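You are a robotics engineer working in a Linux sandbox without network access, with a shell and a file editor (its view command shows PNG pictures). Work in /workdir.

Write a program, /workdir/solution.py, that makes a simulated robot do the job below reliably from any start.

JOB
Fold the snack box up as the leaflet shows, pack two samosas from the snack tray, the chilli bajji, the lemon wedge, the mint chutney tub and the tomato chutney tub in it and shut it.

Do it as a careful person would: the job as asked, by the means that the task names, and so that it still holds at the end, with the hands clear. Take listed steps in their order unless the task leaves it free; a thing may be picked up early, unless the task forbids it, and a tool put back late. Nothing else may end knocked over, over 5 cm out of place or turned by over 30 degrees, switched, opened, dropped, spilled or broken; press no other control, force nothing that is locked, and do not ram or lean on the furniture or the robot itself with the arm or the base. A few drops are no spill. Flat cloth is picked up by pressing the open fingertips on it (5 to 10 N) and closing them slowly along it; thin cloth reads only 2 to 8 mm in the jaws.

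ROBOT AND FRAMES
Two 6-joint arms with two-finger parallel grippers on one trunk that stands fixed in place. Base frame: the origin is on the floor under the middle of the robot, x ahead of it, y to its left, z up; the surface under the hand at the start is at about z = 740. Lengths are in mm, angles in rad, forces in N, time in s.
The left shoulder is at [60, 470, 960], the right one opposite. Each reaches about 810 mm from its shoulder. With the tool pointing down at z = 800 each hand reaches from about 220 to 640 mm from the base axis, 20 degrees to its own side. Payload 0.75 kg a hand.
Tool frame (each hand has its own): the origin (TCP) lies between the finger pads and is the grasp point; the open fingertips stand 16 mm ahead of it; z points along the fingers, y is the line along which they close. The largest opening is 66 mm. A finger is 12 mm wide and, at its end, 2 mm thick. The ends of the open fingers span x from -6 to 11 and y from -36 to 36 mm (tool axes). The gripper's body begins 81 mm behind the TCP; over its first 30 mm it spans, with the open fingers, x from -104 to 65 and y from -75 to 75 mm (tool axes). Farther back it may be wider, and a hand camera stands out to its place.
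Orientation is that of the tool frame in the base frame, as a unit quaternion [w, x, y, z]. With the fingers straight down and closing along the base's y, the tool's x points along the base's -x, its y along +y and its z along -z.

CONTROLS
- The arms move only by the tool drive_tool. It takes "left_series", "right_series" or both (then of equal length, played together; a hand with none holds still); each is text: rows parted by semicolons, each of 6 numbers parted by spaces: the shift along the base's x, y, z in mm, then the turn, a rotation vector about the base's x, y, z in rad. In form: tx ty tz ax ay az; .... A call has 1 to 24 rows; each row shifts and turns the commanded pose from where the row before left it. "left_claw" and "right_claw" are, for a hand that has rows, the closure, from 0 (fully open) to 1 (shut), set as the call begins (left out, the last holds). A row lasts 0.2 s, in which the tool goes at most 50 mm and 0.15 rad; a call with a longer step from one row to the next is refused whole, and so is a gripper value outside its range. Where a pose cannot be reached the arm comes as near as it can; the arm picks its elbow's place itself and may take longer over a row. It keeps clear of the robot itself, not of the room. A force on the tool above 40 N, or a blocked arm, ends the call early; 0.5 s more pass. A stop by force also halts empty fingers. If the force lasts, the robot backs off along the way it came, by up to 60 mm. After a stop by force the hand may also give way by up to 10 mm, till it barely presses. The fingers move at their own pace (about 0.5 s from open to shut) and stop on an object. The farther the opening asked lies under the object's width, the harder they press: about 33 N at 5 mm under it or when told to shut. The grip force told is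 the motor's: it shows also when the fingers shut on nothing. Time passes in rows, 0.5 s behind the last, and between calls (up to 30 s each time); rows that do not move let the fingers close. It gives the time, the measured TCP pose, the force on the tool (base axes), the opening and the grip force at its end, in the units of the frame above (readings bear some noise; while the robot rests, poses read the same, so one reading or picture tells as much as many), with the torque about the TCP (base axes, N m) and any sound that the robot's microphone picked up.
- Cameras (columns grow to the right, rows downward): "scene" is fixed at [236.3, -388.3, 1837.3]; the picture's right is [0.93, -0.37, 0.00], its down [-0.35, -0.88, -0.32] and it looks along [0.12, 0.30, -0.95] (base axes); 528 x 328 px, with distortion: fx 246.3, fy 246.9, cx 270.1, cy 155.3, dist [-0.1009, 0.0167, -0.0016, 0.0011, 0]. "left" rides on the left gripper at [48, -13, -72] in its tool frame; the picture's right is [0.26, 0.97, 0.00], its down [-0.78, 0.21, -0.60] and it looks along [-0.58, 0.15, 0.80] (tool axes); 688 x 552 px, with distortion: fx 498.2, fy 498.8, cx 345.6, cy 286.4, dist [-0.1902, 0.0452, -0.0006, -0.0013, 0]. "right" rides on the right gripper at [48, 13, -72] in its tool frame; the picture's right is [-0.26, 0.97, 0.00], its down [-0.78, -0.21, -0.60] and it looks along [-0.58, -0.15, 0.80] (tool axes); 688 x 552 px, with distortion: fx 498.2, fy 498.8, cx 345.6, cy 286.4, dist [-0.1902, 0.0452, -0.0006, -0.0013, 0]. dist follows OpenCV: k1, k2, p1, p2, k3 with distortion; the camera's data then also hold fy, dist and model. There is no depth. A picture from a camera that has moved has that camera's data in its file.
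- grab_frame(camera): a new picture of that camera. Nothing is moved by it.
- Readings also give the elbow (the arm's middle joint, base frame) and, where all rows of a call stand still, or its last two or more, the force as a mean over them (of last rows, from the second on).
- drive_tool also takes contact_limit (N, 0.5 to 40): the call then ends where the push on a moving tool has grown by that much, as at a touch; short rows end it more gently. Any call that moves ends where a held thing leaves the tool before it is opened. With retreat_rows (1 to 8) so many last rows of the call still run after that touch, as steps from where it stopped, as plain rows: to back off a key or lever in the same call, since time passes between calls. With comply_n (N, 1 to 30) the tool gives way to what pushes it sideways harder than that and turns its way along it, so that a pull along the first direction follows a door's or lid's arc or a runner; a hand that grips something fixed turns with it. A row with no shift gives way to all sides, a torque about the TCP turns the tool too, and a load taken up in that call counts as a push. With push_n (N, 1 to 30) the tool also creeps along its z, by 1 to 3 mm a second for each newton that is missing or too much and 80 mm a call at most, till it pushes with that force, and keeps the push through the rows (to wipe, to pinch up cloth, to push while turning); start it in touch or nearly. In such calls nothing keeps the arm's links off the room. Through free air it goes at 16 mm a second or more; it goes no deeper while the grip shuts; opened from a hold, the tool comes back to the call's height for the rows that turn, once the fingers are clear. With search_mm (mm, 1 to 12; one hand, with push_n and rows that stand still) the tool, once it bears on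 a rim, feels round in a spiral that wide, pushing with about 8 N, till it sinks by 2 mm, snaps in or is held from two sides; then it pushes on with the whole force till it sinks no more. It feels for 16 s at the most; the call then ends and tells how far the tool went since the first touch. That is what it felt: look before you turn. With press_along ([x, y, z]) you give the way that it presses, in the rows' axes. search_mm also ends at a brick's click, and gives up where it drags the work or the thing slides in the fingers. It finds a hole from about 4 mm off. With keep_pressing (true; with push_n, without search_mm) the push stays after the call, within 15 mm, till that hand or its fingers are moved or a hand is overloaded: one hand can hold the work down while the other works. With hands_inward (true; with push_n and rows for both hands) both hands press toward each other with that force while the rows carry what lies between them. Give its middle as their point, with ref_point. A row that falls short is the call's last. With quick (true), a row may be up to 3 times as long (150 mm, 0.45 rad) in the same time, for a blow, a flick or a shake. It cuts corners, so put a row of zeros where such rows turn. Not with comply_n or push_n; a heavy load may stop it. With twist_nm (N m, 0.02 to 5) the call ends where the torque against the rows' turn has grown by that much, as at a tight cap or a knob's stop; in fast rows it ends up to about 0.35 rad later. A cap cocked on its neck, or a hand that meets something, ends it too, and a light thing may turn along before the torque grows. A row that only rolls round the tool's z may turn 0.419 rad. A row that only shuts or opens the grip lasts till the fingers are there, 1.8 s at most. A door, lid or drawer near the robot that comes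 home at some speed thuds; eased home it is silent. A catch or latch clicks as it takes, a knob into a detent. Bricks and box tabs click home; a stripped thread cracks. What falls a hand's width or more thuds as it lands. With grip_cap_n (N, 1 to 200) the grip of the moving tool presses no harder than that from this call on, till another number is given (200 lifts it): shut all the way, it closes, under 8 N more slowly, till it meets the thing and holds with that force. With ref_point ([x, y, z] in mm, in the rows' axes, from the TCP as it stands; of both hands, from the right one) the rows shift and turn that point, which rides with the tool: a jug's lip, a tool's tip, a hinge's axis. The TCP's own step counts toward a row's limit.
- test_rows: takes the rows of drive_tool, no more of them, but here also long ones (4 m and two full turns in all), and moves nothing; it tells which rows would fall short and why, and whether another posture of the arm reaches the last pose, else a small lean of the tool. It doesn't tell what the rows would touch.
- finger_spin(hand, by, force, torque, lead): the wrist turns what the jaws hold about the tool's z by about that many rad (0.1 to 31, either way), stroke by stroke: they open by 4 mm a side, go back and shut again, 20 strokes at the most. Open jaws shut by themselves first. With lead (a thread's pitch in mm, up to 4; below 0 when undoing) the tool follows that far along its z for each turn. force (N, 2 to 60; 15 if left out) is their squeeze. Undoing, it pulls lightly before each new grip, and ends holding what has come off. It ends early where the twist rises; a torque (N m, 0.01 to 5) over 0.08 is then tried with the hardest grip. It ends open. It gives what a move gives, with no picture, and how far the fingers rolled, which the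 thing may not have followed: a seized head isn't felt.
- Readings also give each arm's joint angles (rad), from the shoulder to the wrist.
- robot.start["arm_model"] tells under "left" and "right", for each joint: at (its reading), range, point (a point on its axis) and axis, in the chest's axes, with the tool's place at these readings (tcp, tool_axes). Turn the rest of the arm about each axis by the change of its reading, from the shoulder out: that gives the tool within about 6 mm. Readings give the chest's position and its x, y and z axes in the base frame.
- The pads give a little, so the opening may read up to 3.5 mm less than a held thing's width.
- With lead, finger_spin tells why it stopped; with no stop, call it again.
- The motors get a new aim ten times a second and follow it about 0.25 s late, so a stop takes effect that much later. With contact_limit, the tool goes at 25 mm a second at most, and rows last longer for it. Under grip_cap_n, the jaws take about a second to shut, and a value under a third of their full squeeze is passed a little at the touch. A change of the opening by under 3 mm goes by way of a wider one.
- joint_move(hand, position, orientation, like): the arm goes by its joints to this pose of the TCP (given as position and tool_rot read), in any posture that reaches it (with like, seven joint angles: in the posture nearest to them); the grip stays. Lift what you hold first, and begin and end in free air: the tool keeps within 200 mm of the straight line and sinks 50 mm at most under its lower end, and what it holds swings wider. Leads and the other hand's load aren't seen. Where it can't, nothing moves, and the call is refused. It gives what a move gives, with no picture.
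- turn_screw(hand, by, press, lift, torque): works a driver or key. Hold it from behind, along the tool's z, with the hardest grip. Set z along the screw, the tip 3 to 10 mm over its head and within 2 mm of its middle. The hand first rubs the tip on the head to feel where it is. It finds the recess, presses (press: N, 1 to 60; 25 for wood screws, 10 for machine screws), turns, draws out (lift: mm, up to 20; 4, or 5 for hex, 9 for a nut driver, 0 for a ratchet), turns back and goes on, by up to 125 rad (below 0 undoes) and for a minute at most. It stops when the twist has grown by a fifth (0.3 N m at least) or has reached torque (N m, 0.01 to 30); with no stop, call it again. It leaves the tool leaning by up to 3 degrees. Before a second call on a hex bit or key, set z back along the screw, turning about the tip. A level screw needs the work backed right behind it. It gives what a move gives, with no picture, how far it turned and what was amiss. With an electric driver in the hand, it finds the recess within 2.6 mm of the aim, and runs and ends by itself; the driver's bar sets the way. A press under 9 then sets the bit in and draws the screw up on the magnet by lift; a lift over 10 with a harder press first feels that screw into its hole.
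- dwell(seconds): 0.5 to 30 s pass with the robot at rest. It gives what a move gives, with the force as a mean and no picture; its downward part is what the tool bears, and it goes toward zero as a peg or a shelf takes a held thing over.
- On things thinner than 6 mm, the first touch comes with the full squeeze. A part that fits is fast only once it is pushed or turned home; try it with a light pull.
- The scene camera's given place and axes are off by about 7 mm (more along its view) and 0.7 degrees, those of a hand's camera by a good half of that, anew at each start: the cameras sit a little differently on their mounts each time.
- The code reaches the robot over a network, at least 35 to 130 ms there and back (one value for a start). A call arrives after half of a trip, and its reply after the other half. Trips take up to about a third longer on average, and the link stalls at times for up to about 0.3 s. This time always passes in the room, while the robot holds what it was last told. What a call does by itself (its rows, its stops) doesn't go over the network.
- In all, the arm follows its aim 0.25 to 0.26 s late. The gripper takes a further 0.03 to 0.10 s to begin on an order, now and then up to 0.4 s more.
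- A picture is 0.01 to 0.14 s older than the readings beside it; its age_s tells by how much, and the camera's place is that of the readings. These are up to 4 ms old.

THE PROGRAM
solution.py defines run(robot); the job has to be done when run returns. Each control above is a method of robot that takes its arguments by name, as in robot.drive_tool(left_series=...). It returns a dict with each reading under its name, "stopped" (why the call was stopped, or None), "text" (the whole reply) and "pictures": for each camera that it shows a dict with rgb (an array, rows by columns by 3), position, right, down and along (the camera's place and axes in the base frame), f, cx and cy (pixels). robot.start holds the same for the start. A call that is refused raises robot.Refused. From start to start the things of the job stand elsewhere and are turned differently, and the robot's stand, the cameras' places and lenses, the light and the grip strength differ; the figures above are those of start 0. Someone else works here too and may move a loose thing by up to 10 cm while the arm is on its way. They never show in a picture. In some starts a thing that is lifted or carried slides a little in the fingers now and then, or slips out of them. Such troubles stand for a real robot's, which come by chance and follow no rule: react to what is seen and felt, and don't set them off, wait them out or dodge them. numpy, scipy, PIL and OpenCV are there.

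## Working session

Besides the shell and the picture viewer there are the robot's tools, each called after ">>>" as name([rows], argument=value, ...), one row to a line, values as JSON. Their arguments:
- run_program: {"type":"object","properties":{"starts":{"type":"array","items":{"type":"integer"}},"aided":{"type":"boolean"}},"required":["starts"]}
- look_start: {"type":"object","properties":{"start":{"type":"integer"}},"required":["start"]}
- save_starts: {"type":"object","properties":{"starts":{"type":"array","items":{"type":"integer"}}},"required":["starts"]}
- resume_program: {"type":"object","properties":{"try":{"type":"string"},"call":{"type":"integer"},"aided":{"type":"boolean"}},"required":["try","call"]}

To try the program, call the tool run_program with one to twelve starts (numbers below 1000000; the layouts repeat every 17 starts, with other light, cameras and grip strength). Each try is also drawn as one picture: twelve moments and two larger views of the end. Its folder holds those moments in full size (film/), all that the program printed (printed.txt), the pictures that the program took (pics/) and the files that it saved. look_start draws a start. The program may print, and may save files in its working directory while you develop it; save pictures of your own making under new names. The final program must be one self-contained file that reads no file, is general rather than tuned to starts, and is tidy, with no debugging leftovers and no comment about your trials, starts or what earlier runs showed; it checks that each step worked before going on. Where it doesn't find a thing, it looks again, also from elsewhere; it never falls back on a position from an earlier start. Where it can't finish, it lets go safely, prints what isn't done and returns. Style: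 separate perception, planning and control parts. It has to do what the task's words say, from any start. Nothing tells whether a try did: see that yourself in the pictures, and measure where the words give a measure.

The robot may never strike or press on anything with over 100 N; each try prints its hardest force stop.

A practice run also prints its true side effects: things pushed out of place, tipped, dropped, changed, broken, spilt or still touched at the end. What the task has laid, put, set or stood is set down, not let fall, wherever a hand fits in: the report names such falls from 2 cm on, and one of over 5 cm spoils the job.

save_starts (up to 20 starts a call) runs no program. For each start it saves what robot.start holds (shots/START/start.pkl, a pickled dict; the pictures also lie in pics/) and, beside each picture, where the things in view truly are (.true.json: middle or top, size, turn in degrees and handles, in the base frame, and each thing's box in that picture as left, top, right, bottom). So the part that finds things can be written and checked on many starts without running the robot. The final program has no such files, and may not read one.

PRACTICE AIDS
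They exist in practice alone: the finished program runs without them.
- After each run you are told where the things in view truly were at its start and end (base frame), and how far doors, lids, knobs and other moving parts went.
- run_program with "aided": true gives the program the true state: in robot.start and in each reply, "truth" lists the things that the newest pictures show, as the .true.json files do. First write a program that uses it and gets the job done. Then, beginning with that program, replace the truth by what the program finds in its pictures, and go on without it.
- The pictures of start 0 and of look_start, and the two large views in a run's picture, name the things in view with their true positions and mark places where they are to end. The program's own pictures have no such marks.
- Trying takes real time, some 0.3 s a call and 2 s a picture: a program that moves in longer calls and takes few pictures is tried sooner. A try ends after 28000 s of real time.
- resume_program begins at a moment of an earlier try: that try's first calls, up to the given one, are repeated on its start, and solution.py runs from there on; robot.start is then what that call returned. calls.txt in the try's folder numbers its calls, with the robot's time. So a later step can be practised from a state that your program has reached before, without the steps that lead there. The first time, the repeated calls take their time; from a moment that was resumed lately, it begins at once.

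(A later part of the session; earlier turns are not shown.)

>>> run_program(starts=[54,71,51,52,55,56,57,58,60,63,65,67], aided=true)

```text
start 54: the program ran to its end; ended at 1712 s after 706 calls; force stops 0; side effects: none; picture: runs/074_start54/film.png
truly, at the start (base frame, mm): snack box middle [429.0, -191.0, 741.0], turned 29.0 degrees; samosa middle [325.0, 375.0, 762.0], turned -99.0 degrees; snack box inside top [428.0, -189.0, 743.0], turned 29.0 degrees; samosa middle [324.0, 443.0, 762.0], turned -159.0 degrees; chilli bajji middle [395.0, 302.0, 756.0], turned -69.0 degrees; lemon wedge middle [343.0, 276.0, 755.0], turned -59.0 degrees; mint chutney tub middle [241.0, -328.0, 755.0], turned 162.0 degrees; tomato chutney tub middle [362.0, -452.0, 755.0], turned -133.0 degrees; snack box lid flap middle [263.0, 114.0, 741.0], turned to 0.0 degrees (shut 90.0, open 0.0); snack box right lid wing middle [412.0, 72.0, 741.0], turned to 0.0 degrees (shut 90.0, open 0.0); snack box lid middle [316.0, 17.0, 741.0], turned to 0.0 degrees (shut 90.0, open 0.0); snack box left back ear middle [266.0, -143.0, 741.0], turned to 0.0 degrees (shut 90.0, open 0.0); snack box left lid wing middle [217.0, -34.0, 741.0], turned to 0.0 degrees (shut 90.0, open 0.0); snack box back wall middle [371.0, -85.0, 741.0], turned to -0.0 degrees (shut 90.0, open 0.0); snack tray middle [344.0, 352.0, 746.0], turned -159.0 degrees; snack box right back ear middle [477.0, -28.0, 741.0], turned to 0.0 degrees (shut 90.0, open 0.0)
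truly, at the end (base frame, mm): snack box inside top [391.0, -19.0, 743.0], turned 179.0 degrees; snack tray middle [347.0, 342.0, 746.0], turned -157.0 degrees; snack box back wall middle [389.0, -115.0, 766.0], turned to 87.5 degrees (shut 90.0, open 0.0); snack box wall top middle [393.0, 76.0, 790.0], turned to 89.3 degrees (shut 90.0, open 0.0); snack box front wall middle [393.0, 80.0, 766.0], turned to 89.4 degrees (shut 90.0, open 0.0); snack box inner wall middle [393.0, 72.0, 766.0], turned to 89.9 degrees (shut 90.0, open 0.0); snack box lid flap middle [393.0, 68.0, 764.0], turned to 85.3 degrees (shut 90.0, open 0.0); snack box lid middle [391.0, -24.0, 786.0], turned to 94.3 degrees (shut 90.0, open 0.0); snack box right lid wing middle [302.0, -20.0, 768.0], turned to 97.6 degrees (shut 90.0, open 0.0)
truly, parts that move: snack box lid flap turns from 90 (shut) to 0 (open) degrees: 0 at the start, -26.3 to 97.2 on the way, 85.3 at the end; snack box right lid wing turns from 90 (shut) to 0 (open) degrees: 0 at the start, 0 to 164.9 on the way, 97.6 at the end; snack box lid turns from 90 (shut) to 0 (open) degrees: 0 at the start, -1 to 94.3 on the way, 94.3 at the end; snack box left back ear turns from 90 (shut) to 0 (open) degrees: 0 at the start, -6.2 to 149.2 on the way, 89.5 at the end; snack box left lid wing turns from 90 (shut) to 0 (open) degrees: 0 at the start, -0.1 to 164.7 on the way, 97.6 at the end; snack box back wall turns from 90 (shut) to 0 (open) degrees: -0 at the start, -1.4 to 90.5 on the way, 87.5 at the end; snack box right back ear turns from 90 (shut) to 0 (open) degrees: 0 at the start, -12.5 to 150.2 on the way, 89.4 at the end; snack box left front ear turns from 90 (shut) to 0 (open) degrees: -0 at the start, -6.2 to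 147.3 on the way, 89.6 at the end

start 71: the program ran to its end; ended at 1764 s after 736 calls; force stops 0; side effects: none; picture: runs/074_start71/film.png
truly, at the start (base frame, mm): snack box middle [429.0, -191.0, 741.0], turned 29.0 degrees; samosa middle [325.0, 375.0, 762.0], turned -99.0 degrees; snack box inside top [428.0, -189.0, 743.0], turned 29.0 degrees; samosa middle [324.0, 443.0, 762.0], turned -159.0 degrees; chilli bajji middle [395.0, 302.0, 756.0], turned -69.0 degrees; lemon wedge middle [343.0, 276.0, 755.0], turned -59.0 degrees; mint chutney tub middle [241.0, -328.0, 755.0], turned 162.0 degrees; tomato chutney tub middle [362.0, -452.0, 755.0], turned -133.0 degrees; snack box left back ear middle [266.0, -143.0, 741.0], turned to 0.0 degrees (shut 90.0, open 0.0); snack box back wall middle [371.0, -85.0, 741.0], turned to -0.0 degrees (shut 90.0, open 0.0); snack box left side middle [323.0, -249.0, 741.0], turned to 0.0 degrees (shut 90.0, open 0.0); snack box left lid wing middle [217.0, -34.0, 741.0], turned to 0.0 degrees (shut 90.0, open 0.0); snack box lid middle [316.0, 17.0, 741.0], turned to 0.0 degrees (shut 90.0, open 0.0); snack box lid flap middle [263.0, 114.0, 741.0], turned to 0.0 degrees (shut 90.0, open 0.0); snack box right back ear middle [477.0, -28.0, 741.0], turned to 0.0 degrees (shut 90.0, open 0.0); snack box right side middle [535.0, -133.0, 741.0], turned to 0.0 degrees (shut 90.0, open 0.0)
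truly, at the end (base frame, mm): snack box inside top [385.0, -16.0, 743.0], turned 177.0 degrees; snack tray middle [343.0, 350.0, 746.0], turned -159.0 degrees; snack box back wall middle [380.0, -112.0, 766.0], turned to 87.5 degrees (shut 90.0, open 0.0); snack box wall top middle [390.0, 79.0, 790.0], turned to 90.2 degrees (shut 90.0, open 0.0); snack box front wall middle [390.0, 83.0, 766.0], turned to 89.4 degrees (shut 90.0, open 0.0); snack box inner wall middle [390.0, 76.0, 766.0], turned to 88.9 degrees (shut 90.0, open 0.0); snack box lid flap middle [390.0, 71.0, 766.0], turned to 85.9 degrees (shut 90.0, open 0.0); snack box lid middle [385.0, -21.0, 787.0], turned to 93.7 degrees (shut 90.0, open 0.0)
truly, parts that move: snack box left back ear turns from 90 (shut) to 0 (open) degrees: 0 at the start, -8.5 to 149.3 on the way, 89.4 at the end; snack box back wall turns from 90 (shut) to 0 (open) degrees: -0 at the start, -1.5 to 90.5 on the way, 87.5 at the end; snack box left side turns from 90 (shut) to 0 (open) degrees: 0 at the start, -0.1 to 138.7 on the way, 89.2 at the end; snack box left lid wing turns from 90 (shut) to 0 (open) degrees: 0 at the start, -0.1 to 161.3 on the way, 95.5 at the end; snack box lid turns from 90 (shut) to 0 (open) degrees: 0 at the start, -1 to 93.7 on the way, 93.7 at the end; snack box lid flap turns from 90 (shut) to 0 (open) degrees: 0 at the start, -25.2 to 98.6 on the way, 85.9 at the end; snack box right back ear turns from 90 (shut) to 0 (open) degrees: 0 at the start, -13.5 to 149.9 on the way, 89.4 at the end; snack box right side turns from 90 (shut) to 0 (open) degrees: 0 at the start, 0 to 141 on the way, 89.2 at the end

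start 51: the program ran to its end; ended at 1350 s after 580 calls; force stops 0; side effects: none; picture: runs/074_start51/film.png
truly, at the start (base frame, mm): snack box middle [461.0, 15.0, 741.0], turned 158.0 degrees; samosa middle [375.0, 326.0, 762.0], turned -34.0 degrees; snack box inside top [460.0, 13.0, 743.0], turned 158.0 degrees; samosa middle [430.0, 365.0, 762.0], turned 26.0 degrees; chilli bajji middle [450.0, 465.0, 756.0], turned 56.0 degrees; lemon wedge middle [500.0, 437.0, 755.0], turned 66.0 degrees; mint chutney tub middle [421.0, -384.0, 755.0], turned 104.0 degrees; tomato chutney tub middle [470.0, -486.0, 755.0], turned 14.0 degrees; snack box right back ear middle [304.0, -50.0, 741.0], turned to 0.0 degrees (shut 90.0, open 0.0); snack box back wall middle [415.0, -97.0, 741.0], turned to -0.0 degrees (shut 90.0, open 0.0); snack box right side middle [349.0, 61.0, 741.0], turned to 0.0 degrees (shut 90.0, open 0.0); snack box right lid wing middle [267.0, -164.0, 741.0], turned to 0.0 degrees (shut 90.0, open 0.0); snack box lid middle [370.0, -204.0, 741.0], turned to 0.0 degrees (shut 90.0, open 0.0); snack box left back ear middle [526.0, -142.0, 741.0], turned to 0.0 degrees (shut 90.0, open 0.0); snack box right front ear middle [396.0, 174.0, 741.0], turned to -0.0 degrees (shut 90.0, open 0.0); snack box left lid wing middle [472.0, -249.0, 741.0], turned to 0.0 degrees (shut 90.0, open 0.0)
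truly, at the end (base frame, mm): snack box middle [373.0, 13.0, 741.0], turned 173.0 degrees; snack box inside top [373.0, 11.0, 743.0], turned 173.0 degrees; snack tray middle [438.0, 394.0, 746.0], turned -34.0 degrees; snack box wall top middle [385.0, 106.0, 790.0], turned to 89.7 degrees (shut 90.0, open 0.0); snack box front wall middle [386.0, 109.0, 766.0], turned to 89.4 degrees (shut 90.0, open 0.0); snack box inner wall middle [385.0, 102.0, 766.0], turned to 89.5 degrees (shut 90.0, open 0.0); snack box lid flap middle [384.0, 98.0, 766.0], turned to 85.9 degrees (shut 90.0, open 0.0); snack box back wall middle [360.0, -84.0, 766.0], turned to 87.5 degrees (shut 90.0, open 0.0); snack box right side middle [277.0, 26.0, 766.0], turned to 89.4 degrees (shut 90.0, open 0.0)
truly, parts that move: snack box right back ear turns from 90 (shut) to 0 (open) degrees: 0 at the start, -12.9 to 149.5 on the way, 89.4 at the end; snack box back wall turns from 90 (shut) to 0 (open) degrees: -0 at the start, -1.5 to 88.3 on the way, 87.5 at the end; snack box right side turns from 90 (shut) to 0 (open) degrees: 0 at the start, 0 to 140.7 on the way, 89.4 at the end; snack box right lid wing turns from 90 (shut) to 0 (open) degrees: 0 at the start, 0 to 170.8 on the way, 101.4 at the end; snack box lid turns from 90 (shut) to 0 (open) degrees: 0 at the start, -1 to 93.8 on the way, 93.8 at the end; snack box left back ear turns from 90 (shut) to 0 (open) degrees: 0 at the start, -5.3 to 149.1 on the way, 89.5 at the end; snack box right front ear turns from 90 (shut) to 0 (open) degrees: -0 at the start, -0.9 to 149.4 on the way, 89.6 at the end; snack box left lid wing turns from 90 (shut) to 0 (open) degrees: 0 at the start, 0 to 172 on the way, 98.4 at the end

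start 52: the program ran to its end; ended at 1245 s after 515 calls; force stops 0; side effects: none; picture: runs/074_start52/film.png
truly, at the start (base frame, mm): snack box middle [469.0, 71.0, 741.0], turned -179.0 degrees; samosa middle [437.0, 501.0, 762.0], turned 178.0 degrees; snack box inside top [469.0, 70.0, 743.0], turned -179.0 degrees; samosa middle [504.0, 510.0, 762.0], turned 118.0 degrees; chilli bajji middle [371.0, 423.0, 756.0], turned -152.0 degrees; lemon wedge middle [340.0, 472.0, 755.0], turned -142.0 degrees; mint chutney tub middle [467.0, -361.0, 755.0], turned 55.0 degrees; tomato chutney tub middle [414.0, -472.0, 755.0], turned 47.0 degrees; snack box inner wall middle [465.0, 246.0, 741.0], turned to 0.0 degrees (shut 90.0, open 0.0); snack box wall top middle [465.0, 220.0, 741.0], turned to -0.0 degrees (shut 90.0, open 0.0); snack box front wall middle [466.0, 192.0, 741.0], turned to -0.0 degrees (shut 90.0, open 0.0); snack box right front ear middle [345.0, 191.0, 741.0], turned to -0.0 degrees (shut 90.0, open 0.0); snack tray middle [415.0, 479.0, 746.0], turned 118.0 degrees; snack box left front ear middle [586.0, 197.0, 741.0], turned to -0.0 degrees (shut 90.0, open 0.0); snack box right back ear middle [351.0, -52.0, 741.0], turned to 0.0 degrees (shut 90.0, open 0.0); snack box right side middle [348.0, 69.0, 741.0], turned to 0.0 degrees (shut 90.0, open 0.0)
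truly, at the end (base frame, mm): snack box inside top [374.0, 33.0, 743.0], turned -178.0 degrees; snack tray middle [416.0, 479.0, 746.0], turned 117.0 degrees; snack box wall top middle [371.0, 128.0, 789.0], turned to 90.9 degrees (shut 90.0, open 0.0); snack box front wall middle [370.0, 132.0, 766.0], turned to 89.4 degrees (shut 90.0, open 0.0); snack box inner wall middle [371.0, 124.0, 766.0], turned to 88.3 degrees (shut 90.0, open 0.0); snack box lid flap middle [371.0, 120.0, 764.0], turned to 85.5 degrees (shut 90.0, open 0.0); snack box back wall middle [377.0, -63.0, 766.0], turned to 87.5 degrees (shut 90.0, open 0.0); snack box lid middle [374.0, 28.0, 787.0], turned to 94.2 degrees (shut 90.0, open 0.0); snack box right side middle [277.0, 31.0, 766.0], turned to 89.5 degrees (shut 90.0, open 0.0); snack box right lid wing middle [285.0, 27.0, 768.0], turned to 99.4 degrees (shut 90.0, open 0.0)
truly, parts that move: snack box inner wall turns from 90 (shut) to 0 (open) degrees: 0 at the start, 0 to 101.6 on the way, 88.3 at the end; snack box wall top turns from 90 (shut) to 0 (open) degrees: -0 at the start, -0.1 to 96.8 on the way, 90.9 at the end; snack box front wall turns from 90 (shut) to 0 (open) degrees: -0 at the start, -0 to 90.6 on the way, 89.4 at the end; snack box right front ear turns from 90 (shut) to 0 (open) degrees: -0 at the start, -1.1 to 149.6 on the way, 89.6 at the end; snack box left front ear turns from 90 (shut) to 0 (open) degrees: -0 at the start, -9.1 to 148.8 on the way, 89.6 at the end; snack box right back ear turns from 90 (shut) to 0 (open) degrees: 0 at the start, -15 to 150 on the way, 89.4 at the end; snack box right side turns from 90 (shut) to 0 (open) degrees: 0 at the start, 0 to 141.7 on the way, 89.5 at the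 end; snack box lid flap turns from 90 (shut) to 0 (open) degrees: 0 at the start, -25.2 to 103.6 on the way, 85.5 at the end

start 55: the program ran to its end; ended at 1220 s after 507 calls; force stops 0; side effects: none; picture: runs/074_start55/film.png
truly, at the start (base frame, mm): snack box middle [380.0, -4.0, 741.0], turned 174.0 degrees; samosa middle [682.0, 363.0, 762.0], turned 165.0 degrees; snack box inside top [380.0, -6.0, 743.0], turned 174.0 degrees; samosa middle [749.0, 357.0, 762.0], turned 105.0 degrees; chilli bajji middle [601.0, 301.0, 756.0], turned -165.0 degrees; lemon wedge middle [581.0, 356.0, 755.0], turned -155.0 degrees; mint chutney tub middle [533.0, -470.0, 755.0], turned -131.0 degrees; tomato chutney tub middle [537.0, -384.0, 755.0], turned -121.0 degrees; snack box back wall middle [368.0, -125.0, 741.0], turned to -0.0 degrees (shut 90.0, open 0.0); snack box right back ear middle [248.0, -112.0, 741.0], turned to 0.0 degrees (shut 90.0, open 0.0); snack box right side middle [260.0, 8.0, 741.0], turned to 0.0 degrees (shut 90.0, open 0.0); snack box lid middle [356.0, -239.0, 741.0], turned to 0.0 degrees (shut 90.0, open 0.0); snack box left back ear middle [488.0, -136.0, 741.0], turned to 0.0 degrees (shut 90.0, open 0.0); snack box right lid wing middle [246.0, -232.0, 741.0], turned to 0.0 degrees (shut 90.0, open 0.0); snack box left side middle [500.0, -16.0, 741.0], turned to 0.0 degrees (shut 90.0, open 0.0); snack box front wall middle [392.0, 116.0, 741.0], turned to -0.0 degrees (shut 90.0, open 0.0)
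truly, at the end (base frame, mm): snack box middle [388.0, 22.0, 741.0], turned 178.0 degrees; snack box inside top [388.0, 20.0, 743.0], turned 178.0 degrees; snack box wall top middle [390.0, 115.0, 789.0], turned to 91.6 degrees (shut 90.0, open 0.0); snack box front wall middle [391.0, 119.0, 766.0], turned to 89.4 degrees (shut 90.0, open 0.0); snack box inner wall middle [390.0, 112.0, 766.0], turned to 87.6 degrees (shut 90.0, open 0.0); snack box lid flap middle [390.0, 107.0, 765.0], turned to 85.7 degrees (shut 90.0, open 0.0); snack box back wall middle [385.0, -76.0, 766.0], turned to 87.5 degrees (shut 90.0, open 0.0); snack tray middle [663.0, 345.0, 746.0], turned 106.0 degrees; snack box right side middle [291.0, 25.0, 766.0], turned to 89.5 degrees (shut 90.0, open 0.0); snack box lid middle [388.0, 15.0, 787.0], turned to 94.0 degrees (shut 90.0, open 0.0); snack box right lid wing middle [299.0, 20.0, 768.0], turned to 99.9 degrees (shut 90.0, open 0.0)
truly, parts that move: snack box back wall turns from 90 (shut) to 0 (open) degrees: -0 at the start, -1.6 to 90.5 on the way, 87.5 at the end; snack box right back ear turns from 90 (shut) to 0 (open) degrees: 0 at the start, -16.6 to 149.7 on the way, 89.4 at the end; snack box right side turns from 90 (shut) to 0 (open) degrees: 0 at the start, 0 to 142 on the way, 89.5 at the end; snack box lid turns from 90 (shut) to 0 (open) degrees: 0 at the start, -1 to 94 on the way, 94 at the end; snack box left back ear turns from 90 (shut) to 0 (open) degrees: 0 at the start, -11.4 to 149 on the way, 89.5 at the end; snack box right lid wing turns from 90 (shut) to 0 (open) degrees: 0 at the start, 0 to 168.5 on the way, 99.9 at the end; snack box left side turns from 90 (shut) to 0 (open) degrees: 0 at the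 start, 0 to 140 on the way, 91.2 at the end; snack box front wall turns from 90 (shut) to 0 (open) degrees: -0 at the start, -0 to 90.6 on the way, 89.4 at the end

start 56: the program ran to its end; ended at 1474 s after 620 calls; force stops 0; side effects: none; picture: runs/074_start56/film.png
truly, at the start (base frame, mm): snack box middle [437.0, 62.0, 741.0], turned 176.0 degrees; samosa middle [574.0, 366.0, 762.0], turned 87.0 degrees; snack box inside top [437.0, 60.0, 743.0], turned 176.0 degrees; samosa middle [581.0, 299.0, 762.0], turned 27.0 degrees; chilli bajji middle [497.0, 433.0, 756.0], turned 117.0 degrees; lemon wedge middle [546.0, 463.0, 755.0], turned 127.0 degrees; mint chutney tub middle [377.0, -496.0, 755.0], turned -133.0 degrees; tomato chutney tub middle [276.0, -292.0, 755.0], turned 101.0 degrees; snack box right back ear middle [309.0, -50.0, 741.0], turned to 0.0 degrees (shut 90.0, open 0.0); snack box right front ear middle [324.0, 192.0, 741.0], turned to -0.0 degrees (shut 90.0, open 0.0); snack box back wall middle [429.0, -59.0, 741.0], turned to -0.0 degrees (shut 90.0, open 0.0); snack box wall top middle [446.0, 210.0, 741.0], turned to -0.0 degrees (shut 90.0, open 0.0); snack box inner wall middle [448.0, 237.0, 741.0], turned to 0.0 degrees (shut 90.0, open 0.0); snack box front wall middle [445.0, 182.0, 741.0], turned to -0.0 degrees (shut 90.0, open 0.0); snack box right side middle [316.0, 70.0, 741.0], turned to 0.0 degrees (shut 90.0, open 0.0); snack box right lid wing middle [311.0, -170.0, 741.0], turned to 0.0 degrees (shut 90.0, open 0.0)
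truly, at the end (base frame, mm): snack box inside top [395.0, 16.0, 743.0], turned 176.0 degrees; snack tray middle [545.0, 381.0, 746.0], turned 28.0 degrees; snack box wall top middle [402.0, 111.0, 789.0], turned to 90.8 degrees (shut 90.0, open 0.0); snack box front wall middle [402.0, 115.0, 766.0], turned to 89.4 degrees (shut 90.0, open 0.0); snack box inner wall middle [401.0, 108.0, 766.0], turned to 88.3 degrees (shut 90.0, open 0.0); snack box lid flap middle [401.0, 103.0, 765.0], turned to 85.7 degrees (shut 90.0, open 0.0); snack box back wall middle [388.0, -79.0, 766.0], turned to 87.5 degrees (shut 90.0, open 0.0); snack box right side middle [298.0, 25.0, 766.0], turned to 89.5 degrees (shut 90.0, open 0.0); snack box right lid wing middle [305.0, 20.0, 768.0], turned to 97.3 degrees (shut 90.0, open 0.0)
truly, parts that move: snack box right back ear turns from 90 (shut) to 0 (open) degrees: 0 at the start, -18.7 to 150.3 on the way, 89.4 at the end; snack box right front ear turns from 90 (shut) to 0 (open) degrees: -0 at the start, -18.7 to 150 on the way, 89.6 at the end; snack box back wall turns from 90 (shut) to 0 (open) degrees: -0 at the start, -2 to 90.5 on the way, 87.5 at the end; snack box wall top turns from 90 (shut) to 0 (open) degrees: -0 at the start, -0.1 to 97.7 on the way, 90.8 at the end; snack box inner wall turns from 90 (shut) to 0 (open) degrees: 0 at the start, 0 to 98.6 on the way, 88.3 at the end; snack box front wall turns from 90 (shut) to 0 (open) degrees: -0 at the start, -0 to 90.4 on the way, 89.4 at the end; snack box right side turns from 90 (shut) to 0 (open) degrees: 0 at the start, 0 to 142.8 on the way, 89.5 at the end; snack box right lid wing turns from 90 (shut) to 0 (open) degrees: 0 at the start, 0 to 169.6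 on the way, 97.3 at the end

start 57: the program ran to its end; ended at 1241 s after 535 calls; force stops 0; side effects: none; picture: runs/074_start57/film.png
truly, at the start (base frame, mm): snack box middle [332.0, 39.0, 741.0], turned 174.0 degrees; samosa middle [391.0, 365.0, 762.0], turned -40.0 degrees; snack box inside top [332.0, 37.0, 743.0], turned 174.0 degrees; samosa middle [333.0, 399.0, 762.0], turned -100.0 degrees; chilli bajji middle [490.0, 386.0, 756.0], turned -10.0 degrees; lemon wedge middle [485.0, 329.0, 755.0], turned 0.0 degrees; mint chutney tub middle [263.0, -388.0, 755.0], turned -67.0 degrees; tomato chutney tub middle [377.0, -389.0, 755.0], turned -102.0 degrees; snack box back wall middle [319.0, -81.0, 741.0], turned to -0.0 degrees (shut 90.0, open 0.0); snack box left back ear middle [439.0, -94.0, 741.0], turned to 0.0 degrees (shut 90.0, open 0.0); snack box left side middle [452.0, 26.0, 741.0], turned to 0.0 degrees (shut 90.0, open 0.0); snack box right back ear middle [200.0, -68.0, 741.0], turned to 0.0 degrees (shut 90.0, open 0.0); snack box lid middle [307.0, -196.0, 741.0], turned to 0.0 degrees (shut 90.0, open 0.0); snack box right side middle [212.0, 52.0, 741.0], turned to 0.0 degrees (shut 90.0, open 0.0); snack box left lid wing middle [417.0, -211.0, 741.0], turned to 0.0 degrees (shut 90.0, open 0.0); snack box front wall middle [345.0, 159.0, 741.0], turned to -0.0 degrees (shut 90.0, open 0.0)
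truly, at the end (base frame, mm): snack box inside top [399.0, 14.0, 743.0], turned 178.0 degrees; snack tray middle [422.0, 363.0, 746.0], turned -101.0 degrees; snack box wall top middle [402.0, 110.0, 790.0], turned to 90.0 degrees (shut 90.0, open 0.0); snack box front wall middle [403.0, 113.0, 766.0], turned to 89.4 degrees (shut 90.0, open 0.0); snack box inner wall middle [402.0, 106.0, 766.0], turned to 89.2 degrees (shut 90.0, open 0.0); snack box lid flap middle [402.0, 101.0, 765.0], turned to 85.6 degrees (shut 90.0, open 0.0); snack box back wall middle [395.0, -81.0, 766.0], turned to 87.5 degrees (shut 90.0, open 0.0); snack box right side middle [302.0, 20.0, 766.0], turned to 89.5 degrees (shut 90.0, open 0.0); snack box right lid wing middle [309.0, 15.0, 768.0], turned to 96.3 degrees (shut 90.0, open 0.0)
truly, parts that move: snack box back wall turns from 90 (shut) to 0 (open) degrees: -0 at the start, -1.4 to 90.1 on the way, 87.5 at the end; snack box left back ear turns from 90 (shut) to 0 (open) degrees: 0 at the start, -9.6 to 149 on the way, 89.5 at the end; snack box left side turns from 90 (shut) to 0 (open) degrees: 0 at the start, 0 to 139.1 on the way, 91.1 at the end; snack box right back ear turns from 90 (shut) to 0 (open) degrees: 0 at the start, -16.4 to 149.7 on the way, 89.4 at the end; snack box lid turns from 90 (shut) to 0 (open) degrees: 0 at the start, -1 to 94.1 on the way, 94.1 at the end; snack box right side turns from 90 (shut) to 0 (open) degrees: 0 at the start, 0 to 142 on the way, 89.5 at the end; snack box left lid wing turns from 90 (shut) to 0 (open) degrees: 0 at the start, 0 to 168.9 on the way, 100.6 at the end; snack box front wall turns from 90 (shut) to 0 (open) degrees: -0 at the start, -0 to 90.6 on the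 way, 89.4 at the end

start 58: the program ran to its end; ended at 1391 s after 567 calls; force stops 0; side effects: none; picture: runs/074_start58/film.png
truly, at the start (base frame, mm): snack box middle [359.0, -87.0, 741.0], turned -161.0 degrees; samosa middle [406.0, 247.0, 762.0], turned -28.0 degrees; snack box inside top [359.0, -88.0, 743.0], turned -161.0 degrees; samosa middle [456.0, 292.0, 762.0], turned 32.0 degrees; chilli bajji middle [467.0, 393.0, 756.0], turned 62.0 degrees; lemon wedge middle [519.0, 370.0, 755.0], turned 72.0 degrees; mint chutney tub middle [627.0, -444.0, 755.0], turned 63.0 degrees; tomato chutney tub middle [336.0, -577.0, 755.0], turned -10.0 degrees; snack box left front ear middle [433.0, 68.0, 741.0], turned to -0.0 degrees (shut 90.0, open 0.0); snack box inner wall middle [302.0, 79.0, 741.0], turned to 0.0 degrees (shut 90.0, open 0.0); snack box wall top middle [311.0, 54.0, 741.0], turned to -0.0 degrees (shut 90.0, open 0.0); snack box front wall middle [320.0, 28.0, 741.0], turned to -0.0 degrees (shut 90.0, open 0.0); snack box right side middle [245.0, -126.0, 741.0], turned to 0.0 degrees (shut 90.0, open 0.0); snack box back wall middle [398.0, -201.0, 741.0], turned to -0.0 degrees (shut 90.0, open 0.0); snack box right back ear middle [284.0, -239.0, 741.0], turned to 0.0 degrees (shut 90.0, open 0.0); snack tray middle [462.0, 322.0, 746.0], turned -28.0 degrees
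truly, at the end (base frame, mm): snack tray middle [469.0, 315.0, 746.0], turned -28.0 degrees; snack box wall top middle [386.0, 105.0, 790.0], turned to 89.8 degrees (shut 90.0, open 0.0); snack box front wall middle [386.0, 108.0, 766.0], turned to 89.4 degrees (shut 90.0, open 0.0); snack box inner wall middle [386.0, 101.0, 766.0], turned to 89.4 degrees (shut 90.0, open 0.0); snack box lid flap middle [385.0, 97.0, 764.0], turned to 85.3 degrees (shut 90.0, open 0.0); snack box back wall middle [381.0, -86.0, 766.0], turned to 87.5 degrees (shut 90.0, open 0.0)
truly, parts that move: snack box left front ear turns from 90 (shut) to 0 (open) degrees: -0 at the start, -10.2 to 147.8 on the way, 89.6 at the end; snack box inner wall turns from 90 (shut) to 0 (open) degrees: 0 at the start, 0 to 104.1 on the way, 89.4 at the end; snack box wall top turns from 90 (shut) to 0 (open) degrees: -0 at the start, -0.1 to 98.1 on the way, 89.8 at the end; snack box front wall turns from 90 (shut) to 0 (open) degrees: -0 at the start, -0 to 90.5 on the way, 89.4 at the end; snack box right side turns from 90 (shut) to 0 (open) degrees: 0 at the start, 0 to 143.6 on the way, 89.1 at the end; snack box back wall turns from 90 (shut) to 0 (open) degrees: -0 at the start, -1.6 to 90.5 on the way, 87.5 at the end; snack box right back ear turns from 90 (shut) to 0 (open) degrees: 0 at the start, -20.8 to 150 on the way, 89.4 at the end; snack box right lid wing turns from 90 (shut) to 0 (open) degrees: 0 at the start, 0 to 172 on the way, 96.7 at the end

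start 60: the program ran to its end; ended at 1304 s after 538 calls; force stops 0; side effects: none; picture: runs/074_start60/film.png
truly, at the start (base frame, mm): snack box middle [362.0, -20.0, 741.0], turned 165.0 degrees; samosa middle [375.0, 367.0, 762.0], turned -128.0 degrees; snack box inside top [361.0, -22.0, 743.0], turned 165.0 degrees; samosa middle [406.0, 426.0, 762.0], turned 172.0 degrees; chilli bajji middle [400.0, 268.0, 756.0], turned -98.0 degrees; lemon wedge middle [342.0, 271.0, 755.0], turned -88.0 degrees; mint chutney tub middle [549.0, -372.0, 755.0], turned -14.0 degrees; tomato chutney tub middle [376.0, -478.0, 755.0], turned -30.0 degrees; snack box back wall middle [329.0, -137.0, 741.0], turned to -0.0 degrees (shut 90.0, open 0.0); snack box right back ear middle [214.0, -104.0, 741.0], turned to 0.0 degrees (shut 90.0, open 0.0); snack box left back ear middle [446.0, -168.0, 741.0], turned to 0.0 degrees (shut 90.0, open 0.0); snack box right side middle [245.0, 12.0, 741.0], turned to 0.0 degrees (shut 90.0, open 0.0); snack box lid middle [299.0, -248.0, 741.0], turned to 0.0 degrees (shut 90.0, open 0.0); snack box left side middle [478.0, -53.0, 741.0], turned to 0.0 degrees (shut 90.0, open 0.0); snack box inner wall middle [408.0, 148.0, 741.0], turned to 0.0 degrees (shut 90.0, open 0.0); snack tray middle [380.0, 337.0, 746.0], turned 172.0 degrees
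truly, at the end (base frame, mm): snack box middle [388.0, 22.0, 741.0], turned 179.0 degrees; snack box inside top [388.0, 20.0, 743.0], turned 179.0 degrees; snack tray middle [385.0, 335.0, 746.0], turned 172.0 degrees; snack box wall top middle [389.0, 115.0, 789.0], turned to 90.6 degrees (shut 90.0, open 0.0); snack box front wall middle [389.0, 118.0, 766.0], turned to 89.4 degrees (shut 90.0, open 0.0); snack box inner wall middle [389.0, 111.0, 766.0], turned to 88.5 degrees (shut 90.0, open 0.0); snack box lid flap middle [389.0, 107.0, 766.0], turned to 86.0 degrees (shut 90.0, open 0.0); snack box back wall middle [386.0, -76.0, 766.0], turned to 87.5 degrees (shut 90.0, open 0.0); snack box lid middle [388.0, 15.0, 788.0], turned to 93.7 degrees (shut 90.0, open 0.0); snack box right side middle [291.0, 23.0, 766.0], turned to 89.4 degrees (shut 90.0, open 0.0); snack box right lid wing middle [299.0, 18.0, 769.0], turned to 99.5 degrees (shut 90.0, open 0.0)
truly, parts that move: snack box back wall turns from 90 (shut) to 0 (open) degrees: -0 at the start, -1.9 to 90.5 on the way, 87.5 at the end; snack box right back ear turns from 90 (shut) to 0 (open) degrees: 0 at the start, -17 to 149.9 on the way, 89.4 at the end; snack box left back ear turns from 90 (shut) to 0 (open) degrees: 0 at the start, -9.4 to 149.9 on the way, 89.5 at the end; snack box right side turns from 90 (shut) to 0 (open) degrees: 0 at the start, 0 to 142.2 on the way, 89.4 at the end; snack box lid turns from 90 (shut) to 0 (open) degrees: 0 at the start, -1 to 93.7 on the way, 93.7 at the end; snack box left side turns from 90 (shut) to 0 (open) degrees: 0 at the start, 0 to 139.1 on the way, 91.1 at the end; snack box inner wall turns from 90 (shut) to 0 (open) degrees: 0 at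 the start, 0 to 110 on the way, 88.5 at the end; snack box lid flap turns from 90 (shut) to 0 (open) degrees: 0 at the start, -26 to 102 on the way, 86 at the end

start 63: the program ran to its end; ended at 1336 s after 572 calls; force stops 0; side effects: none; picture: runs/074_start63/film.png
truly, at the start (base frame, mm): snack box middle [392.0, -49.0, 741.0], turned 179.0 degrees; samosa middle [465.0, 308.0, 762.0], turned -105.0 degrees; snack box inside top [391.0, -51.0, 743.0], turned 179.0 degrees; samosa middle [520.0, 270.0, 762.0], turned -45.0 degrees; chilli bajji middle [621.0, 283.0, 756.0], turned -15.0 degrees; lemon wedge middle [611.0, 227.0, 755.0], turned -5.0 degrees; mint chutney tub middle [535.0, -433.0, 755.0], turned -118.0 degrees; tomato chutney tub middle [483.0, -553.0, 755.0], turned -14.0 degrees; snack box right back ear middle [269.0, -167.0, 741.0], turned to 0.0 degrees (shut 90.0, open 0.0); snack box back wall middle [390.0, -170.0, 741.0], turned to -0.0 degrees (shut 90.0, open 0.0); snack box right side middle [271.0, -47.0, 741.0], turned to 0.0 degrees (shut 90.0, open 0.0); snack box inner wall middle [394.0, 126.0, 741.0], turned to 0.0 degrees (shut 90.0, open 0.0); snack box right lid wing middle [277.0, -287.0, 741.0], turned to 0.0 degrees (shut 90.0, open 0.0); snack box right front ear middle [273.0, 75.0, 741.0], turned to -0.0 degrees (shut 90.0, open 0.0); snack box wall top middle [394.0, 99.0, 741.0], turned to -0.0 degrees (shut 90.0, open 0.0); snack box front wall middle [393.0, 72.0, 741.0], turned to -0.0 degrees (shut 90.0, open 0.0)
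truly, at the end (base frame, mm): snack box inside top [385.0, -8.0, 743.0], turned 171.0 degrees; snack tray middle [553.0, 269.0, 746.0], turned -105.0 degrees; snack box wall top middle [400.0, 86.0, 790.0], turned to 89.2 degrees (shut 90.0, open 0.0); snack box back wall middle [370.0, -103.0, 766.0], turned to 87.5 degrees (shut 90.0, open 0.0); snack box front wall middle [400.0, 89.0, 766.0], turned to 89.4 degrees (shut 90.0, open 0.0); snack box inner wall middle [399.0, 82.0, 766.0], turned to 90.0 degrees (shut 90.0, open 0.0); snack box lid flap middle [399.0, 78.0, 764.0], turned to 85.4 degrees (shut 90.0, open 0.0)
truly, parts that move: snack box right back ear turns from 90 (shut) to 0 (open) degrees: 0 at the start, -22.4 to 149.9 on the way, 89.4 at the end; snack box back wall turns from 90 (shut) to 0 (open) degrees: -0 at the start, -1.9 to 90.5 on the way, 87.5 at the end; snack box right side turns from 90 (shut) to 0 (open) degrees: 0 at the start, 0 to 144.1 on the way, 89.5 at the end; snack box inner wall turns from 90 (shut) to 0 (open) degrees: 0 at the start, 0 to 109.7 on the way, 90 at the end; snack box right lid wing turns from 90 (shut) to 0 (open) degrees: 0 at the start, -0.1 to 172 on the way, 99.4 at the end; snack box right front ear turns from 90 (shut) to 0 (open) degrees: -0 at the start, -9.1 to 149.2 on the way, 89.6 at the end; snack box wall top turns from 90 (shut) to 0 (open) degrees: -0 at the start, -0.1 to 98 on the way, 89.2 at the end; snack box front wall turns from 90 (shut) to 0 (open) degrees: -0 at the start, -0 to 90.6 on the way, 89.4 at the end

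start 65: the program ran to its end; ended at 1245 s after 524 calls; force stops 0; side effects: none; picture: runs/074_start65/film.png
truly, at the start (base frame, mm): snack box middle [448.0, -47.0, 741.0], turned 173.0 degrees; samosa middle [583.0, 335.0, 762.0], turned 161.0 degrees; snack box inside top [448.0, -49.0, 743.0], turned 173.0 degrees; samosa middle [650.0, 324.0, 762.0], turned 101.0 degrees; chilli bajji middle [498.0, 280.0, 756.0], turned -169.0 degrees; lemon wedge middle [483.0, 336.0, 755.0], turned -159.0 degrees; mint chutney tub middle [395.0, -500.0, 755.0], turned -27.0 degrees; tomato chutney tub middle [587.0, -502.0, 755.0], turned -36.0 degrees; snack box right back ear middle [313.0, -151.0, 741.0], turned to 0.0 degrees (shut 90.0, open 0.0); snack box back wall middle [433.0, -167.0, 741.0], turned to -0.0 degrees (shut 90.0, open 0.0); snack box right side middle [328.0, -32.0, 741.0], turned to 0.0 degrees (shut 90.0, open 0.0); snack box right lid wing middle [307.0, -270.0, 741.0], turned to 0.0 degrees (shut 90.0, open 0.0); snack box lid middle [418.0, -282.0, 741.0], turned to 0.0 degrees (shut 90.0, open 0.0); snack box left back ear middle [552.0, -182.0, 741.0], turned to 0.0 degrees (shut 90.0, open 0.0); snack box right front ear middle [344.0, 90.0, 741.0], turned to -0.0 degrees (shut 90.0, open 0.0); snack box lid flap middle [403.0, -392.0, 741.0], turned to 0.0 degrees (shut 90.0, open 0.0)
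truly, at the end (base frame, mm): snack box inside top [389.0, 9.0, 743.0], turned 179.0 degrees; snack tray middle [556.0, 322.0, 746.0], turned 100.0 degrees; snack box wall top middle [391.0, 104.0, 789.0], turned to 90.7 degrees (shut 90.0, open 0.0); snack box front wall middle [392.0, 107.0, 766.0], turned to 89.4 degrees (shut 90.0, open 0.0); snack box inner wall middle [391.0, 100.0, 766.0], turned to 88.5 degrees (shut 90.0, open 0.0); snack box lid flap middle [391.0, 95.0, 765.0], turned to 85.8 degrees (shut 90.0, open 0.0); snack box back wall middle [387.0, -87.0, 766.0], turned to 87.5 degrees (shut 90.0, open 0.0)
truly, parts that move: snack box right back ear turns from 90 (shut) to 0 (open) degrees: 0 at the start, -18.9 to 148.5 on the way, 89.4 at the end; snack box back wall turns from 90 (shut) to 0 (open) degrees: -0 at the start, -1.8 to 90.5 on the way, 87.5 at the end; snack box right side turns from 90 (shut) to 0 (open) degrees: 0 at the start, 0 to 142.9 on the way, 89.2 at the end; snack box right lid wing turns from 90 (shut) to 0 (open) degrees: 0 at the start, 0 to 167.3 on the way, 98.2 at the end; snack box lid turns from 90 (shut) to 0 (open) degrees: 0 at the start, -0.9 to 93.9 on the way, 93.9 at the end; snack box left back ear turns from 90 (shut) to 0 (open) degrees: 0 at the start, -9 to 148.9 on the way, 89.5 at the end; snack box right front ear turns from 90 (shut) to 0 (open) degrees: -0 at the start, -7.1 to 148.6 on the way, 89.6 at the end; snack box lid flap turns from 90 (shut) to 0 (open) degrees: 0 at the start, -12.6 to 104.4 on the way, 85.8 at the end

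start 67: the program ran to its end; ended at 1381 s after 562 calls; force stops 0; side effects: none; picture: runs/074_start67/film.png
truly, at the start (base frame, mm): snack box middle [375.0, 76.0, 741.0], turned 176.0 degrees; samosa middle [508.0, 491.0, 762.0], turned -150.0 degrees; snack box inside top [375.0, 74.0, 743.0], turned 176.0 degrees; samosa middle [519.0, 424.0, 762.0], turned -90.0 degrees; chilli bajji middle [598.0, 361.0, 756.0], turned -60.0 degrees; lemon wedge middle [551.0, 329.0, 755.0], turned -51.0 degrees; mint chutney tub middle [327.0, -348.0, 755.0], turned -151.0 degrees; tomato chutney tub middle [338.0, -503.0, 755.0], turned 9.0 degrees; snack box back wall middle [366.0, -45.0, 741.0], turned to -0.0 degrees (shut 90.0, open 0.0); snack box lid middle [358.0, -160.0, 741.0], turned to 0.0 degrees (shut 90.0, open 0.0); snack box right back ear middle [246.0, -35.0, 741.0], turned to 0.0 degrees (shut 90.0, open 0.0); snack box right lid wing middle [247.0, -155.0, 741.0], turned to 0.0 degrees (shut 90.0, open 0.0); snack box left back ear middle [486.0, -53.0, 741.0], turned to 0.0 degrees (shut 90.0, open 0.0); snack box left lid wing middle [468.0, -172.0, 741.0], turned to 0.0 degrees (shut 90.0, open 0.0); snack box inner wall middle [389.0, 250.0, 741.0], turned to 0.0 degrees (shut 90.0, open 0.0); snack box right side middle [255.0, 85.0, 741.0], turned to 0.0 degrees (shut 90.0, open 0.0)
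truly, at the end (base frame, mm): snack box inside top [375.0, 12.0, 743.0], turned 179.0 degrees; snack tray middle [546.0, 404.0, 746.0], turned -151.0 degrees; snack box wall top middle [377.0, 107.0, 789.0], turned to 91.0 degrees (shut 90.0, open 0.0); snack box front wall middle [377.0, 111.0, 766.0], turned to 89.4 degrees (shut 90.0, open 0.0); snack box inner wall middle [377.0, 104.0, 766.0], turned to 88.1 degrees (shut 90.0, open 0.0); snack box lid flap middle [377.0, 99.0, 765.0], turned to 85.6 degrees (shut 90.0, open 0.0); snack box back wall middle [373.0, -84.0, 766.0], turned to 87.5 degrees (shut 90.0, open 0.0)
truly, parts that move: snack box back wall turns from 90 (shut) to 0 (open) degrees: -0 at the start, -1.7 to 90.5 on the way, 87.5 at the end; snack box lid turns from 90 (shut) to 0 (open) degrees: 0 at the start, -1 to 94.1 on the way, 94.1 at the end; snack box right back ear turns from 90 (shut) to 0 (open) degrees: 0 at the start, -11.2 to 150 on the way, 89.4 at the end; snack box right lid wing turns from 90 (shut) to 0 (open) degrees: 0 at the start, 0 to 163.6 on the way, 96.4 at the end; snack box left back ear turns from 90 (shut) to 0 (open) degrees: 0 at the start, -8 to 148.6 on the way, 89.5 at the end; snack box left lid wing turns from 90 (shut) to 0 (open) degrees: 0 at the start, 0 to 160.4 on the way, 95.1 at the end; snack box inner wall turns from 90 (shut) to 0 (open) degrees: 0 at the start, 0 to 99.8 on the way, 88.1 at the end; snack box right side turns from 90 (shut) to 0 (open) degrees: 0 at the start, 0 to 139.9 on the way, 89.5 at the end
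```

```bash
cd /workdir; for d in runs/074_start*; do echo "== $(basename $d) $(grep -c . $d/dbg.txt) $(tail -1 $d/dbg.txt | cut -c1-80)"; awk '/STEP/{s=$4} /TROUBLE|GAVE|CRASH|force/{print "   step",s,$0}' $d/dbg.txt | cut -c1-150;  awk '/STEP 6/{f=1} /STEP 8/{f=0} f' $d/dbg.txt | awk 'BEGIN{printf "      "} /doubled/{for(i=1;i<=NF;i++) if($i=="w") printf "%.0f ", $(i+1)} /eased/{printf "e"} /TROUBLE/{printf "| T | "} /click/{printf "C "}' | cut -c1-150; done
```

```text
== 074_start51 321 [580] ==== END wall 2309 cpu 42
   step 10 [408] TROUBLE an arm was held up (stopped in row 1 (right hand): the held thing left the tool; the commanded pose is now the measured one)
      26 22 16 12 11 eeC e
== 074_start52 293 [515] ==== END wall 2233 cpu 39
   step 15 [428] TROUBLE the mint chutney tub is not between the jaws
      27 23 19 C 12 
== 074_start54 410 [706] ==== END wall 2777 cpu 57
   step 15 [606] TROUBLE the mint chutney tub is not between the jaws
   step 15 [619] TROUBLE the mint chutney tub is not where it was
      27 22 18 12 12 eeeC e
== 074_start55 291 [507] ==== END wall 2223 cpu 42
      27 23 18 12 11 eeC e
== 074_start56 345 [620] ==== END wall 2626 cpu 51
   step 2 [125] TROUBLE the side+ stands at only -15 degrees
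   step 8 [297] TROUBLE the box does not look as expected
      26 20 C 16 
== 074_start57 299 [535] ==== END wall 2124 cpu 40
      26 21 17 C 11 
== 074_start58 340 [567] ==== END wall 2353 cpu 52
      26 21 16 C 12 
== 074_start60 303 [538] ==== END wall 2377 cpu 42
      27 23 17 12 11 eeeC e
== 074_start63 321 [572] ==== END wall 2289 cpu 46
   step 15 [471] TROUBLE the mint chutney tub is not between the jaws
   step 15 [484] TROUBLE the mint chutney tub is not where it was
      26 22 15 12 12 eeeeC e
== 074_start65 295 [523] ==== END wall 2132 cpu 43
   step 16 [452] TROUBLE row 11 steps farther than a row can; nothing moved
      28 24 17 13 11 eeC e
== 074_start67 323 [562] ==== END wall 2318 cpu 47
   step 15 [460] TROUBLE the mint chutney tub is not between the jaws
   step 15 [473] TROUBLE the mint chutney tub is not where it was
      27 22 C 16 
== 074_start71 428 [736] ==== END wall 2868 cpu 57
   step 2 [71] TROUBLE the mint chutney tub is not between the jaws
      27 22 17 13 12 eeC e
```

```bash
cd /workdir; ls; ls runs 2>/dev/null | tail -20; cat dev/lg.sh; wc -l src/*
```

```text
dev
pics
runs
shots
solution.py
src
src_v1
start0
v
069_start47
069_start48
069_start49
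069_start62
070_start46
071_start46
072_start20
073_start20
074_start51
074_start52
074_start54
074_start55
074_start56
074_start57
074_start58
074_start60
074_start63
074_start65
074_start67
074_start71
#!/bin/bash
# lg.sh run_start fromCall toCall [width]
awk -v a=$2 -v b=$3 '{n=substr($1,2)+0} n>=a && n<=b' /workdir/runs/$1*/dbg.txt | grep -v -e "stops so far" -e "best look" -e " things " -e "best hold" | cut -c1-${4:-170}
   402 src/a_geometry.py
   618 src/b_perception.py
   225 src/c_control.py
   310 src/d_planning.py
   388 src/e_folding.py
   136 src/f_packing.py
   873 src/g_job.py
  2952 total
```

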